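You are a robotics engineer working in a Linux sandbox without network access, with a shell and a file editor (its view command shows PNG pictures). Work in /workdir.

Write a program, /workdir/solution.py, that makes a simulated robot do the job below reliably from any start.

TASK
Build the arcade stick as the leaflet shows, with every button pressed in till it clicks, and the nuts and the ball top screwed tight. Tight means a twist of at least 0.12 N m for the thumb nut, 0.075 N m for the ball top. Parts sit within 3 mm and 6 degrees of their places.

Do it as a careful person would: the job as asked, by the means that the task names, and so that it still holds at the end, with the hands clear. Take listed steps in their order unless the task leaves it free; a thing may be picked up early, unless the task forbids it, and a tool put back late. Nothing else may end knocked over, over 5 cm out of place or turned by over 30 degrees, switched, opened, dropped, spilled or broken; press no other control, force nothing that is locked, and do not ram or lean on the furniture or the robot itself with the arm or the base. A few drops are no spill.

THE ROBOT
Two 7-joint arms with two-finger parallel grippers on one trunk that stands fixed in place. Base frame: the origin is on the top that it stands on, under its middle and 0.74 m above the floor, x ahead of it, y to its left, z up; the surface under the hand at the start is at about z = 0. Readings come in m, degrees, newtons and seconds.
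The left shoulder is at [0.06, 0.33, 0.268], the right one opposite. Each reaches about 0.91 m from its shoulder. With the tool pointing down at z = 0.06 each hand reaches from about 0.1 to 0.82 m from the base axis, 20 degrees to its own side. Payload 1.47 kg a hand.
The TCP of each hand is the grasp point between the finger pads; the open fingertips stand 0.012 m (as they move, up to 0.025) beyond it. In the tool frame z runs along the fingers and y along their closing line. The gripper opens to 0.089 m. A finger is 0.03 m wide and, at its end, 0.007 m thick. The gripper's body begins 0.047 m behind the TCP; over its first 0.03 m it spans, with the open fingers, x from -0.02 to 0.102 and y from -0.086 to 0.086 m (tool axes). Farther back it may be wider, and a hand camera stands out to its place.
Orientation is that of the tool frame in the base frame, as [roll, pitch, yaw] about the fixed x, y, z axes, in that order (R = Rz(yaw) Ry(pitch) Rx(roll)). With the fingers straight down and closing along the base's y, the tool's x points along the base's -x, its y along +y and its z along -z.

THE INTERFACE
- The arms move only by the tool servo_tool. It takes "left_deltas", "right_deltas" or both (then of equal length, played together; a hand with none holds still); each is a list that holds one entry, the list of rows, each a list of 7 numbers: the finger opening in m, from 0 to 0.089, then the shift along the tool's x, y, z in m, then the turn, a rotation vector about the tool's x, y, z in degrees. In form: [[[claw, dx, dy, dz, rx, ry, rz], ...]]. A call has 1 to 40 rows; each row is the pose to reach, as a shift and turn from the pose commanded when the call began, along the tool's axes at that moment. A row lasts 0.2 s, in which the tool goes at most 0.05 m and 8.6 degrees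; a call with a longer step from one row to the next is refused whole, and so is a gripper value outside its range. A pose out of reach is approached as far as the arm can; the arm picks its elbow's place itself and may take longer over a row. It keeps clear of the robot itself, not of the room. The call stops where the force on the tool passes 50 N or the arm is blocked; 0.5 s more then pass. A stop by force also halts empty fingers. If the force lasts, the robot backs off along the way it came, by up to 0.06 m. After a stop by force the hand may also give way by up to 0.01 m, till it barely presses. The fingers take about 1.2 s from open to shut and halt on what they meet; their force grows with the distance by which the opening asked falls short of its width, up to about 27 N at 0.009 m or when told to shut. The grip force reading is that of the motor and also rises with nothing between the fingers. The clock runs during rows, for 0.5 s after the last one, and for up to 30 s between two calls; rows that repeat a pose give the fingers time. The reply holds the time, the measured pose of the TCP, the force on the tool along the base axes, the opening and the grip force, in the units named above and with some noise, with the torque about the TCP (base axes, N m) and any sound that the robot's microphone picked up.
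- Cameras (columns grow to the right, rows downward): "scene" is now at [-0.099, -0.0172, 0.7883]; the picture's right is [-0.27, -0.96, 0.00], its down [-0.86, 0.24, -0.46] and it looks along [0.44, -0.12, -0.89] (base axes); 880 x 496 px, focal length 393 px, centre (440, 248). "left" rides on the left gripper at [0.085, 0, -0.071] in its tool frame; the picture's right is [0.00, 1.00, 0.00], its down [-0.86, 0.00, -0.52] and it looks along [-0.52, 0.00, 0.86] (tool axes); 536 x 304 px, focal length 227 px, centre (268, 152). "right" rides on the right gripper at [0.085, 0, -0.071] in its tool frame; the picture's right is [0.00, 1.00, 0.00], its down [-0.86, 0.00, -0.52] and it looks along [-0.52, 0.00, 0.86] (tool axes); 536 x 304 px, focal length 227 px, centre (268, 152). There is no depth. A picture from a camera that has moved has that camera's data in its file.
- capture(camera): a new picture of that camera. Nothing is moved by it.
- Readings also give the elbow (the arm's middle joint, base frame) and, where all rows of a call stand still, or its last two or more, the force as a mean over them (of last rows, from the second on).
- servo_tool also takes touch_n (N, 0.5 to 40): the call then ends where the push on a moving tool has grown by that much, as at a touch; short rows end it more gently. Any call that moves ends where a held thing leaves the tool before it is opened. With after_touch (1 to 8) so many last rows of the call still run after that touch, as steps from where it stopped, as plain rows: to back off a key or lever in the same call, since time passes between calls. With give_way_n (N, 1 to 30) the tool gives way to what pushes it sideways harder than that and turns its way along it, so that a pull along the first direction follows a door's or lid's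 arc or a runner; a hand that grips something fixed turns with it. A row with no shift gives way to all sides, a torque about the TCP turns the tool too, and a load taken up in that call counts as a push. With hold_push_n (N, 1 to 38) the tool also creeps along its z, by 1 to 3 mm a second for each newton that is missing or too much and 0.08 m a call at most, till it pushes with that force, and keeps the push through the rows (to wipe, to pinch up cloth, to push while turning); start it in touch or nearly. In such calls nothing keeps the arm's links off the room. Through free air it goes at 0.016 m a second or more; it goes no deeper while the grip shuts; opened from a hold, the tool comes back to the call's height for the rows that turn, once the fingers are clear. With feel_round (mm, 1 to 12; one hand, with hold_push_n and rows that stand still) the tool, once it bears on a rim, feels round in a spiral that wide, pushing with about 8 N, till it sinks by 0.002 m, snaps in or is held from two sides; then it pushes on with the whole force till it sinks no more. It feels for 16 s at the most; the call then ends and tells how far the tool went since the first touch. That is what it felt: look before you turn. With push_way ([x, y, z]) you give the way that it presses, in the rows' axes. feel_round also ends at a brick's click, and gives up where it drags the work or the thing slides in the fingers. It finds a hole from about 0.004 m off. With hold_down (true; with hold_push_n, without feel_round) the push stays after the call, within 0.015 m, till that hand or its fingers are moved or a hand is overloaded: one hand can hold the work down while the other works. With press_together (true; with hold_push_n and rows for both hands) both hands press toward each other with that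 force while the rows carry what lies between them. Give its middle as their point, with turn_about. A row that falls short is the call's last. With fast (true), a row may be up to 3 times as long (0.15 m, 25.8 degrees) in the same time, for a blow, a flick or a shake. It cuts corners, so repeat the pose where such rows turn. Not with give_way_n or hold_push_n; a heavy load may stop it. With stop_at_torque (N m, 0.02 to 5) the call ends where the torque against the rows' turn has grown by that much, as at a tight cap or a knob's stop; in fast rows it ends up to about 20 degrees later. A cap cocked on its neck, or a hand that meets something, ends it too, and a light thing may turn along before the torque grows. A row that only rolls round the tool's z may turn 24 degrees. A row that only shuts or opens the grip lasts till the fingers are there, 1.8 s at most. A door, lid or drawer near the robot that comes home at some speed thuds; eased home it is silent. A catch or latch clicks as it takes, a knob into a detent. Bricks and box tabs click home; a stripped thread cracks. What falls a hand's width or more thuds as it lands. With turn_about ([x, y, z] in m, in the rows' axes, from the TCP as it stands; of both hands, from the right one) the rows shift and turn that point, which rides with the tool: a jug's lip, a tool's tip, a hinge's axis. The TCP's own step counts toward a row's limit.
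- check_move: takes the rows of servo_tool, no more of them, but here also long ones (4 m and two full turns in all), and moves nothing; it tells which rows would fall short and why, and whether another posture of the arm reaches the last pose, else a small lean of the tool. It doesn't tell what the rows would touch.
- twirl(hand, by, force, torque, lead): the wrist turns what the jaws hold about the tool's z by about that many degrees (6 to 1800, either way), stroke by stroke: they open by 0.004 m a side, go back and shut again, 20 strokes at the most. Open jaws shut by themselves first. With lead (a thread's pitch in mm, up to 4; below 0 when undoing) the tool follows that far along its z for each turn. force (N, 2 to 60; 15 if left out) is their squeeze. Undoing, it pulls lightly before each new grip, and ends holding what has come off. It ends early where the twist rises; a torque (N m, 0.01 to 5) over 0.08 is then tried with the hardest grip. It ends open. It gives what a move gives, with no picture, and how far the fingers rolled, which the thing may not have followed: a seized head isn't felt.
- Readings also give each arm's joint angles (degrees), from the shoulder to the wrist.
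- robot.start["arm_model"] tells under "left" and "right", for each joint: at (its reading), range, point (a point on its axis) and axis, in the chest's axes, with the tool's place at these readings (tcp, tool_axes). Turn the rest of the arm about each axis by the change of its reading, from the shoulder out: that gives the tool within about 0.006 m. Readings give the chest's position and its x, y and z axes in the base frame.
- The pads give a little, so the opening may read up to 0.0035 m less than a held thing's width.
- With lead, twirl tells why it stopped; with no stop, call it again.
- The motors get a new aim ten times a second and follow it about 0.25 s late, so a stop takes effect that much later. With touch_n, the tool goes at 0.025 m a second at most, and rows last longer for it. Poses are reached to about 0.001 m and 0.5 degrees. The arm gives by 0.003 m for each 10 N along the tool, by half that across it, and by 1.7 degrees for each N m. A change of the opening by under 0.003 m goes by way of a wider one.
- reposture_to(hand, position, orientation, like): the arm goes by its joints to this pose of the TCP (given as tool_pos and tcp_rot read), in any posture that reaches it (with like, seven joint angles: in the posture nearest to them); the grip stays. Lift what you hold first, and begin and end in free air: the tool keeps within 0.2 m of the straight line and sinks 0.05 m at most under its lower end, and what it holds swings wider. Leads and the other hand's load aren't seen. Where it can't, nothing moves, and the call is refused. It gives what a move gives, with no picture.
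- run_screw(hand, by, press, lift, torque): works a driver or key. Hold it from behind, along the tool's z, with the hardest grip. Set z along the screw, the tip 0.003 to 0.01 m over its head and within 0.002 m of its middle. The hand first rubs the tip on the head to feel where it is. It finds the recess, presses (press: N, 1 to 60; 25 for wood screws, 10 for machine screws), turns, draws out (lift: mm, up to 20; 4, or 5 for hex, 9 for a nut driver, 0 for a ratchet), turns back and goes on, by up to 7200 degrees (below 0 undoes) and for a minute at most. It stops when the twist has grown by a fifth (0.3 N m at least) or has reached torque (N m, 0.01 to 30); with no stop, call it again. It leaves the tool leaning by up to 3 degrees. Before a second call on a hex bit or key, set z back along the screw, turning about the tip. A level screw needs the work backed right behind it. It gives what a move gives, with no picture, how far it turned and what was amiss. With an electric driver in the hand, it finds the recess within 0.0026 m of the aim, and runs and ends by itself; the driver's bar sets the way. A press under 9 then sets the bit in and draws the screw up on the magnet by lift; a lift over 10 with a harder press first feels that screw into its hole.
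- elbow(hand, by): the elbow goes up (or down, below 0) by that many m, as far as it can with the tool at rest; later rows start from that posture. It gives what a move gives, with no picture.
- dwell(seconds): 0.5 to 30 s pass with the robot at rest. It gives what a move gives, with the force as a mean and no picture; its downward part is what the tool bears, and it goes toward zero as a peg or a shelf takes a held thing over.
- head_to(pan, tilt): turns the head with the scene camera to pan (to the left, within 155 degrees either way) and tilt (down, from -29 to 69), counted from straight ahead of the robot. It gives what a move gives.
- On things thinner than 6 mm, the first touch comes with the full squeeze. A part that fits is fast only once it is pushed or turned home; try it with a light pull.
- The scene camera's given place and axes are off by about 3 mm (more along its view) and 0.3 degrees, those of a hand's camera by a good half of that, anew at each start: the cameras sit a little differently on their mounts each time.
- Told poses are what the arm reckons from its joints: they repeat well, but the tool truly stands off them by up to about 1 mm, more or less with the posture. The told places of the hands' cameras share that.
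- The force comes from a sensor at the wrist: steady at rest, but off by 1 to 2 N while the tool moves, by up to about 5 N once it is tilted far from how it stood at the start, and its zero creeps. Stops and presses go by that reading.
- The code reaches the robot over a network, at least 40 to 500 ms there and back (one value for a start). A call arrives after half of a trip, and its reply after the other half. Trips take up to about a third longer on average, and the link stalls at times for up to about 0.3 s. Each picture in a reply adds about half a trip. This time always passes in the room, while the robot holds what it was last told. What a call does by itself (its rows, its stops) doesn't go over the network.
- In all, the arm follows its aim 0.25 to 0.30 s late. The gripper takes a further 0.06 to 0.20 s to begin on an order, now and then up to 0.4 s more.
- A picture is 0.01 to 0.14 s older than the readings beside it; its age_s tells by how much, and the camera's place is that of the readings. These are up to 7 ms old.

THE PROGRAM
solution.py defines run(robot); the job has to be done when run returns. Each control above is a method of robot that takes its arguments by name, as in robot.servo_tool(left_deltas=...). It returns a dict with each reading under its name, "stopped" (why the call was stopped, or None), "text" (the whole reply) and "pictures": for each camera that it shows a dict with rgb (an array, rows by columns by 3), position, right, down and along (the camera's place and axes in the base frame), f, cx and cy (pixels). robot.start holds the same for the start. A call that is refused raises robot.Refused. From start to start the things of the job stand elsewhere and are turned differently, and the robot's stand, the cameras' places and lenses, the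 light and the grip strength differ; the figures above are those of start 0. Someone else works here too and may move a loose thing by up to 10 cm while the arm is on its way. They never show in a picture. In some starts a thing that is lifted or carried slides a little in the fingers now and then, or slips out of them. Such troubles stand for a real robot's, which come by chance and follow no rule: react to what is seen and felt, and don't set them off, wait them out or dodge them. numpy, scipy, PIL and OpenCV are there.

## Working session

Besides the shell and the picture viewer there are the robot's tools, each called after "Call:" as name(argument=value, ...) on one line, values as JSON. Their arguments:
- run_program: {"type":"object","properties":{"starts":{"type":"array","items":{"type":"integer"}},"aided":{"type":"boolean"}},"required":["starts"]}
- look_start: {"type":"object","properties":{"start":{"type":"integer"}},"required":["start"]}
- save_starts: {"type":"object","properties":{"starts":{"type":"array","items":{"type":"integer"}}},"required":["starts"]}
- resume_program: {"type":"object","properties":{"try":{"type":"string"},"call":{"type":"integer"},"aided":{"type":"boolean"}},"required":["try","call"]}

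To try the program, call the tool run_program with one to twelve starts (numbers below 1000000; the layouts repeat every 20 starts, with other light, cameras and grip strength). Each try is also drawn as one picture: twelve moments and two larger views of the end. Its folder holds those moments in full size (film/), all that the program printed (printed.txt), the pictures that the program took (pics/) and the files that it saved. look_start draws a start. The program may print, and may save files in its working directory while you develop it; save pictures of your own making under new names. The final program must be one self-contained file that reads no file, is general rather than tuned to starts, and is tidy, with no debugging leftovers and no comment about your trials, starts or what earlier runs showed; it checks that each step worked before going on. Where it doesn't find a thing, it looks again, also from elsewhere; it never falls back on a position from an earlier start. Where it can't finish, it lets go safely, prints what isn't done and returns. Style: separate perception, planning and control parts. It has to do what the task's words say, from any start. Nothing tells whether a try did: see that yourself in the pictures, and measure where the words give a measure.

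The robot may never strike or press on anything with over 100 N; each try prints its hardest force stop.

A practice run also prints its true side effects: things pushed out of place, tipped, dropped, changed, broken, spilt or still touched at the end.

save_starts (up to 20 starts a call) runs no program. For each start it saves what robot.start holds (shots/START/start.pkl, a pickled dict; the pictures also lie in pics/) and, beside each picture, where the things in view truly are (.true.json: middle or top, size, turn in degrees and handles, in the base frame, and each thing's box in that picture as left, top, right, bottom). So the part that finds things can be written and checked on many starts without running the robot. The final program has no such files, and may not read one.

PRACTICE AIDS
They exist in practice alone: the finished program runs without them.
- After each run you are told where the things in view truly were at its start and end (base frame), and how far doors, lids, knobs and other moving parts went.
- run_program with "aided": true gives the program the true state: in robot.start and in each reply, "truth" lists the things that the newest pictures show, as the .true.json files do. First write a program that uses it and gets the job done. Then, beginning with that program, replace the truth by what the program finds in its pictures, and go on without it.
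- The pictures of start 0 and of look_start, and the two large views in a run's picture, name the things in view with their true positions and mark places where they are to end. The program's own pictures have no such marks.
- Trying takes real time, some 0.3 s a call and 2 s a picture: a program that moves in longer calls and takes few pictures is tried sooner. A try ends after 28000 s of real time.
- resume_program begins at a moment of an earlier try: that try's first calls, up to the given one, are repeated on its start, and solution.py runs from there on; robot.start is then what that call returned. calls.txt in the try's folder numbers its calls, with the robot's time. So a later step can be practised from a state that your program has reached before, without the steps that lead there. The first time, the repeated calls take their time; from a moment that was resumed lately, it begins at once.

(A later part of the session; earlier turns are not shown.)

```bash
cd /workdir && ls -la . src tools runs && wc -l src/*.py tools/*.py
```

```text
.:
total 48
drwxr-xr-x  9 agent agent 4096 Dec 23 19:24 .
drwxr-xr-x 22 root  root  4096 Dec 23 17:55 ..
drwxr-xr-x  2 agent agent 4096 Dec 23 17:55 pics
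drwxr-xr-x 25 agent agent 4096 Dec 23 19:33 runs
drwxr-xr-x 22 agent agent 4096 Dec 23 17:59 shots
-rw-r--r--  1 agent agent 1458 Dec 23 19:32 solution.py
drwxr-xr-x  3 agent agent 4096 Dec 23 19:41 src
drwxr-xr-x  3 agent agent 4096 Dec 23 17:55 start0
drwxr-xr-x  3 agent agent 4096 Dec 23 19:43 tools
drwxr-xr-x  2 agent agent 4096 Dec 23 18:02 view

runs:
total 100
drwxr-xr-x 25 agent agent 4096 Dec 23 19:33 .
drwxr-xr-x  9 agent agent 4096 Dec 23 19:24 ..
drwxr-xr-x  3 agent agent 4096 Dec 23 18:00 002_start1
drwxr-xr-x  4 agent agent 4096 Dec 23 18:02 003_start0
drwxr-xr-x  4 agent agent 4096 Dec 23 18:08 004_start4
drwxr-xr-x  4 agent agent 4096 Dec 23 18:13 005_start0
drwxr-xr-x  4 agent agent 4096 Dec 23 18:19 006_start0
drwxr-xr-x  4 agent agent 4096 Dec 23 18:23 007_start0
drwxr-xr-x  4 agent agent 4096 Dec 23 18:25 008_start14
drwxr-xr-x  4 agent agent 4096 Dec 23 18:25 008_start3
drwxr-xr-x  4 agent agent 4096 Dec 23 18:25 008_start5
drwxr-xr-x  4 agent agent 4096 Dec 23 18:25 008_start7
drwxr-xr-x  4 agent agent 4096 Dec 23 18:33 009_start0
drwxr-xr-x  4 agent agent 4096 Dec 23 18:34 010_start0
drwxr-xr-x  4 agent agent 4096 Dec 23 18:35 011_start0
drwxr-xr-x  4 agent agent 4096 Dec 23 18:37 012_start0
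drwxr-xr-x  4 agent agent 4096 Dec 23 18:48 013_start0
drwxr-xr-x  4 agent agent 4096 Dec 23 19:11 014_start0
drwxr-xr-x  4 agent agent 4096 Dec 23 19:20 015_start0
drwxr-xr-x  4 agent agent 4096 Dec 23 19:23 016_start0
drwxr-xr-x  4 agent agent 4096 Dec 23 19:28 017_start0
drwxr-xr-x  4 agent agent 4096 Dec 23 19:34 018_start20
drwxr-xr-x  4 agent agent 4096 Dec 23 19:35 018_start21
drwxr-xr-x  4 agent agent 4096 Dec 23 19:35 018_start22
drwxr-xr-x  4 agent agent 4096 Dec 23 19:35 018_start29

src:
total 76
drwxr-xr-x 3 agent agent  4096 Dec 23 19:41 .
drwxr-xr-x 9 agent agent  4096 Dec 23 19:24 ..
drwxr-xr-x 2 agent agent  4096 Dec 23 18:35 __pycache__
-rw-r--r-- 1 agent agent  3690 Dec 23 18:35 control.py
-rw-r--r-- 1 agent agent  7339 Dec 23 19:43 finders.py
-rw-r--r-- 1 agent agent  2330 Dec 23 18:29 geometry.py
-rw-r--r-- 1 agent agent  3731 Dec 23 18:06 kin.py
-rw-r--r-- 1 agent agent  6258 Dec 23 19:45 parts.py
-rw-r--r-- 1 agent agent  8528 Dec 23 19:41 planning.py
-rw-r--r-- 1 agent agent  6911 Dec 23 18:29 robot_model.py
-rw-r--r-- 1 agent agent 13172 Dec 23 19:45 vision.py

tools:
total 56
drwxr-xr-x 3 agent agent 4096 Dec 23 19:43 .
drwxr-xr-x 9 agent agent 4096 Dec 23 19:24 ..
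drwxr-xr-x 2 agent agent 4096 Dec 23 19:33 __pycache__
-rw-r--r-- 1 agent agent  521 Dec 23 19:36 alltruth.py
-rw-r--r-- 1 agent agent 4148 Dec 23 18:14 bundle.py
-rw-r--r-- 1 agent agent 2479 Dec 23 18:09 common.py
-rw-r--r-- 1 agent agent 3574 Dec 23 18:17 dev.py
-rw-r--r-- 1 agent agent 1660 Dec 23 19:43 dims.py
-rw-r--r-- 1 agent agent 2110 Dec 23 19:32 exp.py
-rw-r--r-- 1 agent agent  107 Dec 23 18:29 layouts.py
-rw-r--r-- 1 agent agent 1066 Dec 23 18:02 mont.py
-rw-r--r-- 1 agent agent 2345 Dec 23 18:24 overlay_arm.py
-rw-r--r-- 1 agent agent 1572 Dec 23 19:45 vis.py
   93 src/control.py
  149 src/finders.py
   92 src/geometry.py
   84 src/kin.py
  135 src/parts.py
  165 src/planning.py
  142 src/robot_model.py
  255 src/vision.py
   10 tools/alltruth.py
   69 tools/bundle.py
   42 tools/common.py
   63 tools/dev.py
   32 tools/dims.py
   34 tools/exp.py
    1 tools/layouts.py
   19 tools/mont.py
   29 tools/overlay_arm.py
   26 tools/vis.py
 1440 total
```

```bash
cd /workdir && cat src/geometry.py src/robot_model.py src/parts.py
```

```text
import itertools
from dataclasses import dataclass, field

import cv2
import numpy as np
from scipy.spatial.transform import Rotation


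# ============================================================================
# Geometry
# ============================================================================

MM = 0.001
UP = np.array([0.0, 0.0, 1.0])


def rot_z(deg):
    a = np.radians(np.asarray(deg, float))
    c, s, o, i = np.cos(a), np.sin(a), np.zeros_like(a), np.ones_like(a)
    return np.stack([c, -s, o, s, c, o, o, o, i], -1).reshape(a.shape + (3, 3))


def rot_y(deg):
    a = np.radians(np.asarray(deg, float))
    c, s, o, i = np.cos(a), np.sin(a), np.zeros_like(a), np.ones_like(a)
    return np.stack([c, o, s, o, i, o, -s, o, c], -1).reshape(a.shape + (3, 3))


def rot_vec(deg):
    return Rotation.from_rotvec(deg, degrees=True).as_matrix()


def turn_of(R):
    return Rotation.from_matrix(R).as_rotvec(degrees=True)


def wrap(deg, period=360.0):
    return (np.asarray(deg) + period / 2) % period - period / 2


def norm(v):
    return np.linalg.norm(v, axis=-1)


def unit(v):
    return v / np.maximum(norm(v), 1e-12)[..., None]


def bearing(v):
    return float(np.degrees(np.arctan2(v[1], v[0])))


class Pose:
    """A rigid frame: place p and axes R. `a @ b` chains frames, `a(x)` maps points."""

    def __init__(self, p=(0.0, 0.0, 0.0), R=None):
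        self.p = np.array(p, float)
        self.R = np.eye(3) if R is None else np.array(R, float)

    def __matmul__(self, other):
        return Pose(self(other.p), self.R @ other.R)

    def __call__(self, points):
        return np.asarray(points, float) @ self.R.T + self.p

    def inverse(self):
        return Pose(-self.p @ self.R, self.R.T)

    def shifted(self, by):
        return Pose(self.p + by, self.R)

    def raised(self, by):
        return self.shifted(by * UP)

    @property
    def yaw(self):
        return bearing(self.R[:, 0])

    @property
    def tilt(self):
        return float(np.degrees(np.arccos(np.clip(self.R[2, 2], -1, 1))))


def upright(p, yaw=0.0):
    return Pose(p, rot_z(yaw))


def tool_down(heading=0.0, pitch=0.0):
    """Tool axes with the fingers down and the camera facing `heading`; `pitch` swings the fingertips that way."""
    return rot_z(heading) @ rot_y(-pitch) @ np.diag([-1.0, 1.0, -1.0])


from geometry import *
# ============================================================================
# The robot's build
# ============================================================================

FULL_OPEN = 0.089
FINGER_HALF_WIDTH = 0.015
CAMERA_IN_TOOL = Pose([0.085, 0.0, -0.071], [[0, -0.8567, -0.5158], [1, 0, 0], [0, -0.5158, 0.8567]])


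def fingertip(width):
    """How far the fingertips stand beyond the TCP at this opening."""
    return np.sqrt(0.055 ** 2 - (width / 2 - 0.0095) ** 2) - 0.0305


def sphere_chain(a, b, radius):
    """Rows of x, y, z, radius (m) that fill a capsule given in mm."""
    a, b = np.array(a, float), np.array(b, float)
    steps = np.linspace(0, 1, int(np.ceil(norm(b - a) / radius)) + 1)[:, None]
    return np.c_[a + steps * (b - a), np.full(len(steps), radius)] * MM


def finger_spheres(width):
    half, tip = width / 2 / MM, fingertip(width) / MM
    rows = []
    for side in (1, -1):
        rows += [(x, side * (half + 3.3), tip - z, 3.6) for x in (-12, -4, 4, 12) for z in (3.6, 12)]
        rows += [(x, side * (half + 6), tip - z, 7) for x in (-7, 7) for z in (17, 31)]
        rows += [(0, side * (half + y), tip - z, 14) for y, z in ((8, 46), (22, 59), (34, 68))]
    return np.array(rows) * MM


PALM_SPHERES = np.array([
    (0, -30, -68, 25), (0, 0, -68, 25), (0, 30, -68, 25), (0, -20, -100, 34), (0, 20, -100, 34), (0, 0, -135, 46),
    (0, 0, -170, 50), (-38, 0, -100, 29), (62, 0, -105, 14), (92, 0, -82, 22)]) * MM

LINK_CAPSULES = [
    (0, (0, 0, -240), (0, 0, -20), 48), (0, (0, 0, 0), (0, 70, 0), 52),
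    (1, (0, 72, 40), (0, 72, 115), 48), (1, (0, 20, 125), (0, 0, 190), 48),
    (2, (15, 0, 225), (52, 0, 293), 52),
    (3, (0, -20, 0), (0, -72, 0), 54), (3, (-25, -85, 30), (-77, -85, 85), 35), (3, (-77, -50, 98), (-77, 0, 100), 44),
    (3, (-77, 0, 140), (-77, 0, 220), 42),
    (4, (0, -25, -100), (0, -60, -85), 38), (4, (0, -62, -55), (0, -62, 0), 33),
    (5, (0, -15, 0), (-76, 0, -14), 39), (5, (-40, 0, 30), (-76, 0, 50), 39)]

HEAD_POLE = np.vstack([sphere_chain((0, 0, 10), (0, 0, 30), 62), sphere_chain((0, 0, 105), (58, 0, 105), 30),
                       sphere_chain((0, 0, 130), (-160, 0, 740), 28), sphere_chain((-125, 0, 830), (-125, 0, 831), 100)])


class Kinematics:
    """One arm: its frames for given joint angles, and its postures for a given tool pose."""

    UPPER = np.array([0.0525, 0.0, 0.293])
    FORE = np.array([-0.0775, 0.0, 0.3425])
    HAND = np.array([-0.076, 0.0, 0.247])

    def __init__(self, model, chest):
        self.shoulder = np.array(model['point'][0]) + chest
        odd = np.sign(model['axis'][0][2])
        self.sign = np.array([odd, 1, odd, 1, odd, 1, odd])
        self.low, self.high = np.array(model['range']).T
        chains = [(link, sphere_chain(a, b, r)) for link, a, b, r in LINK_CAPSULES]
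        self.links = [np.vstack([c for link, c in chains if link == k]) for k in range(6)]
        self.link_of = np.concatenate([np.full(len(s), k) for k, s in enumerate(self.links)])

    def frames(self, q):
        """Axes and origins of the seven links; the last is the tool."""
        a = np.asarray(q, float) * self.sign
        axes = [rot_z(a[..., 0])]
        for j in range(1, 7):
            axes.append(axes[-1] @ (rot_y(a[..., j]) if j % 2 else rot_z(a[..., j] + (180 if j == 6 else 0))))
        shoulder = np.broadcast_to(self.shoulder, a.shape[:-1] + (3,))
        elbow = shoulder + axes[2] @ self.UPPER
        wrist = elbow + axes[3] @ self.FORE
        return axes, [shoulder, shoulder, shoulder, elbow, wrist, wrist, wrist + axes[5] @ self.HAND]

    def tool(self, q):
        axes, origins = self.frames(q)
        return Pose(origins[6], axes[6])

    def spheres(self, q, hand):
        """Centres and radii of the spheres round the links, followed by those of `hand` (tool frame)."""
        axes, origins = self.frames(q)
        groups = self.links + [hand]
        centres = [s[:, :3] @ np.swapaxes(R, -1, -2) + o[..., None, :] for s, R, o in zip(groups, axes, origins)]
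        return np.concatenate(centres, -2), np.concatenate([s[:, 3] for s in groups])

    def jacobian(self, q):
        axes, origins = self.frames(q)
        spin = np.stack([axes[j][..., 1 if j % 2 else 2] * self.sign[j] for j in range(7)], -2)
        lever = origins[6][..., None, :] - np.stack(origins, -2)
        return np.swapaxes(np.concatenate([np.cross(spin, lever), spin], -1), -1, -2)

    def follow(self, q, shift, turn=(0, 0, 0), steps=4):
        """Joint angles along a straight tool move, taking the least joint motion as the servo does."""
        twist = np.r_[shift, np.radians(turn)] / steps

        def advance(at):
            J = self.jacobian(at)
            Jt = np.swapaxes(J, -1, -2)
            return np.degrees(Jt @ np.linalg.inv(J @ Jt + 1e-7 * np.eye(6)) @ twist)

        path = [np.array(q, float)]
        for _ in range(steps):
            path.append(path[-1] + advance(path[-1] + advance(path[-1]) / 2))
        return np.stack(path)

    def limit_gap(self, q):
        return np.minimum(q - self.low, self.high - q)

    def postures(self, pose, step=4.0):
        """Joint angles, sampled along the arm's free motion, that put the tool at `pose`."""
        psi = np.radians(np.arange(0, 360, step))[:, None]
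        z = pose.R[:, 2]
        x6 = np.cos(psi) * pose.R[:, 0] + np.sin(psi) * pose.R[:, 1]
        span = pose.p - self.HAND[2] * z - self.HAND[0] * x6 - self.shoulder
        upper, fore = norm(self.UPPER), norm(self.FORE)
        with np.errstate(invalid='ignore'):
            bend = np.arccos((norm(span) ** 2 - upper ** 2 - fore ** 2) / (2 * upper * fore))
            q4 = np.degrees(bend + np.arctan2(*self.UPPER[::2]) - np.arctan2(*self.FORE[::2]))
            local = self.UPPER @ rot_y(q4) + self.FORE
            along, across = span @ z, np.sum(span * x6, 1)
            spread = np.arccos(local[:, 2] / np.hypot(along, across))
        found = []
        for side in (1, -1):
            t = (np.arctan2(across, along) + side * spread)[:, None]
            z4 = np.cos(t) * z + np.sin(t) * x6
            x4 = unit(span - local[:, 2:] * z4) * np.sign(local[:, :1])
            y4, y6 = np.cross(z4, x4), np.cross(z, x6)
            R3 = np.stack([x4, y4, z4], -1) @ rot_y(-q4)
            q5 = np.arctan2(-np.sum(y6 * x4, 1), np.sum(y6 * y4, 1))
            for lean in (1, -1):
                q1 = np.arctan2(lean * R3[:, 1, 2], lean * R3[:, 0, 2])
                q2 = lean * np.arccos(np.clip(R3[:, 2, 2], -1, 1))
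                q3 = np.arctan2(lean * R3[:, 2, 1], -lean * R3[:, 2, 0])
                found.append(np.degrees(np.stack([q1, q2, q3, np.radians(q4), q5, -t[:, 0], -psi[:, 0] - np.pi], 1)))
        q = np.concatenate(found)
        q = q[np.isfinite(q).all(1)] * self.sign
        q[:, [0, 2, 4, 5, 6]] = wrap(q[:, [0, 2, 4, 5, 6]])
        return q[(self.limit_gap(q) > 0).all(1)]


from robot_model import *
# ============================================================================
# The kit. A part's frame has its origin in the middle of its underside;
# for the case, the panel and the board, x runs to the leaflet's right and y to its back.
# ============================================================================

def drum(radius, low, high=None, at=(0, 0)):
    """Corners of an upright cylinder, or of a flat disc, given in mm."""
    a = np.linspace(0, 2 * np.pi, 48, endpoint=False)
    rim = np.c_[np.cos(a), np.sin(a)] * radius + at
    return np.vstack([np.c_[rim, np.full(len(a), z)] for z in {low, low if high is None else high}]) * MM


def block(xs, ys, zs):
    """Corners of a box, or of a flat rectangle, given in mm."""
    return np.array(list(itertools.product(xs, ys, zs)), float) * MM


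def dome(radius, centre_z):
    heights = radius * np.sin(np.radians(np.arange(-84, 90, 7)))
    return np.vstack([drum(np.sqrt(radius ** 2 - h ** 2), centre_z + h) for h in heights if centre_z + h >= 0])


def slab(half_x, half_y, corner, low, high=None):
    """Corners of a box, or of a flat rectangle, with rounded upright edges, given in mm."""
    return np.vstack([drum(corner, low, high, (sx * (half_x - corner), sy * (half_y - corner)))[::4]
                      for sx in (1, -1) for sy in (1, -1)])


@dataclass
class Shape:
    """Convex `pieces` from the bottom up, and `sunk` ones that show only through the last of them.

    `shade` tells for the first pieces whether they are darker (1) or brighter (-1) than what surrounds them.
    """
    pieces: list
    shade: tuple = ()
    sunk: tuple = ()

    def placed(self, pose):
        return Shape([pose(piece) for piece in self.pieces], self.shade, tuple(pose(piece) for piece in self.sunk))


def button_shape(body, flange, cap, shade=()):
    return Shape([drum(body, 1, 20.4), drum(flange, 20.4, 23.5), drum(cap, 23.5, 28.5)], shade)


@dataclass(eq=False)
class Kind:
    """A kind of part: how many there are, its look and its size. A `symmetry` of 0 means that it is round."""
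    name: str
    count: int
    shape: Shape
    colours: tuple
    height: float
    radius: float = 0.0
    half: tuple = (0.0, 0.0)
    symmetry: float = 0.0

    @property
    def reach(self):
        return self.radius + float(norm(np.array(self.half)))


STUDS = np.array([(-98, 63), (98, 63), (98, -63), (-98, -63)])
LEVER_AT = np.array([-58, -6])
BOARD_AT = np.array([40, 30])
TEAL_HOLES = np.array([(2, 2), (40, 10), (78, 6)])
ORANGE_HOLES = np.array([(2, -36), (40, -28), (78, -32)])
WHITE_HOLES = np.array([(-8, 50), (25, 50), (58, 50)])

PANEL_PRINT = [slab(110, 75, 6, 3), block((-86, 86), (-68, -64), (3,)), drum(33, 3, at=LEVER_AT), drum(29.5, 3, at=LEVER_AT)]
PANEL_SHADE = (-1, 1, 1, -1)
PANEL_HOLES = [drum(radius, 3, at=at) for radius, holes in
               ((11.2, [LEVER_AT]), (15.45, TEAL_HOLES), (15.45, ORANGE_HOLES), (12.4, WHITE_HOLES)) for at in holes]

CASE = Kind('case', 1, Shape([slab(110, 75, 6, 0, 48), slab(102, 67, 12, 48)], (1, -1, -1), (slab(102, 67, 12, 8),)),
            ('navy',), 0.048, half=(0.11, 0.075), symmetry=360)
PANEL = Kind('panel', 1, Shape(PANEL_PRINT + PANEL_HOLES, PANEL_SHADE), ('pale teal',), 0.003, half=(0.11, 0.075), symmetry=360)
LEVER = Kind('lever unit', 1, Shape([block((-25.7, 25.7), (-25.7, 25.7), (0, 15)), block((-25, 25), (-25, 25), (31, 33)),
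                                     drum(4.5, 33, 73), drum(3, 73, 83)], (1,)),
             ('dark', 'white', 'red'), 0.034, half=(0.026, 0.026), symmetry=90)
BOARD = Kind('encoder board', 1, Shape([block((-33, 33), (-20, 20), (0, 1.6)), block((-6, 6), (-6, 6), (1.6, 3)),
                                        drum(2.3, 1.6, at=(-26, 0)), drum(2.3, 1.6, at=(26, 0)),
                                        block((-11, 11), (11, 20), (1.6, 10)), block((-26, 26), (-20, -12), (1.6, 11))]),
             ('blue',), 0.011, half=(0.033, 0.02), symmetry=360)
NUT = Kind('thumb nut', 4, Shape([drum(9.9, 5, 16), drum(2.6, 16)], (0, 1)), ('brass',), 0.016, 0.01)
TEAL = Kind('teal button', 3, button_shape(14.3, 16.3, 11.3), ('teal',), 0.029, 0.0165)
ORANGE = Kind('orange button', 3, button_shape(14.3, 16.3, 11.3), ('orange',), 0.029, 0.0165)
WHITE = Kind('white button', 3, button_shape(11.5, 13.4, 9, (0, -1)), ('white',), 0.029, 0.0135)
SLEEVE = Kind('shaft sleeve', 1, Shape([drum(7, 0, 38)], (1,)), ('dark',), 0.038, 0.007)
WASHER = Kind('dust washer', 1, Shape([drum(19, 0, 2.5), drum(7.3, 2.5)], (1,)), ('dark',), 0.003, 0.019)
BALL = Kind('ball top', 1, Shape([dome(17.3, 14.8)]), ('orange',), 0.032, 0.0175)
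LOOSE_KINDS = [LEVER, BOARD, NUT, TEAL, ORANGE, WHITE, SLEEVE, WASHER, BALL]
STAND_HEIGHT = {PANEL: 0.012, WASHER: 0.010}


@dataclass
class Solid:
    """An upright prism on the table: a rectangle (`half`) grown by `radius`, up to height `top`."""
    centre: np.ndarray
    top: float
    radius: float = 0.0
    half: tuple = (0.0, 0.0)
    yaw: float = 0.0

    def plan_distance(self, points):
        local = np.abs((points[..., :2] - self.centre[:2]) @ rot_z(self.yaw)[:2, :2]) - self.half
        return norm(np.maximum(local, 0)) + np.minimum(local.max(-1), 0) - self.radius

    def distance(self, points):
        side, above = self.plan_distance(points), points[..., 2] - self.top
        return np.hypot(np.maximum(side, 0), np.maximum(above, 0)) + np.minimum(np.maximum(side, above), 0)


@dataclass
class Room:
    """The fixed surroundings: the wall on the right, and the leaflets (y from, y to, x of the foot) that lean at the back."""
    wall_y: float
    leaflets: list

    LEAFLET_NORMAL = np.array([-0.81, 0.0, 0.587])
    LEAFLET_HEIGHT = 0.27
    LEAFLET_DEPTH = 0.19

    def distance(self, points):
        x, y, z = np.moveaxis(points, -1, 0)
        gap = np.minimum(y - self.wall_y, min(foot for *_, foot in self.leaflets) + self.LEAFLET_DEPTH - x)
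        for low, high, foot in self.leaflets:
            front = np.maximum((points - (foot, 0, 0)) @ self.LEAFLET_NORMAL, z - self.LEAFLET_HEIGHT)
            beside = np.maximum(low - y, y - high)
            gap = np.minimum(gap, np.hypot(np.maximum(front, 0), np.maximum(beside, 0)) + np.minimum(np.maximum(front, beside), 0))
        return gap
```

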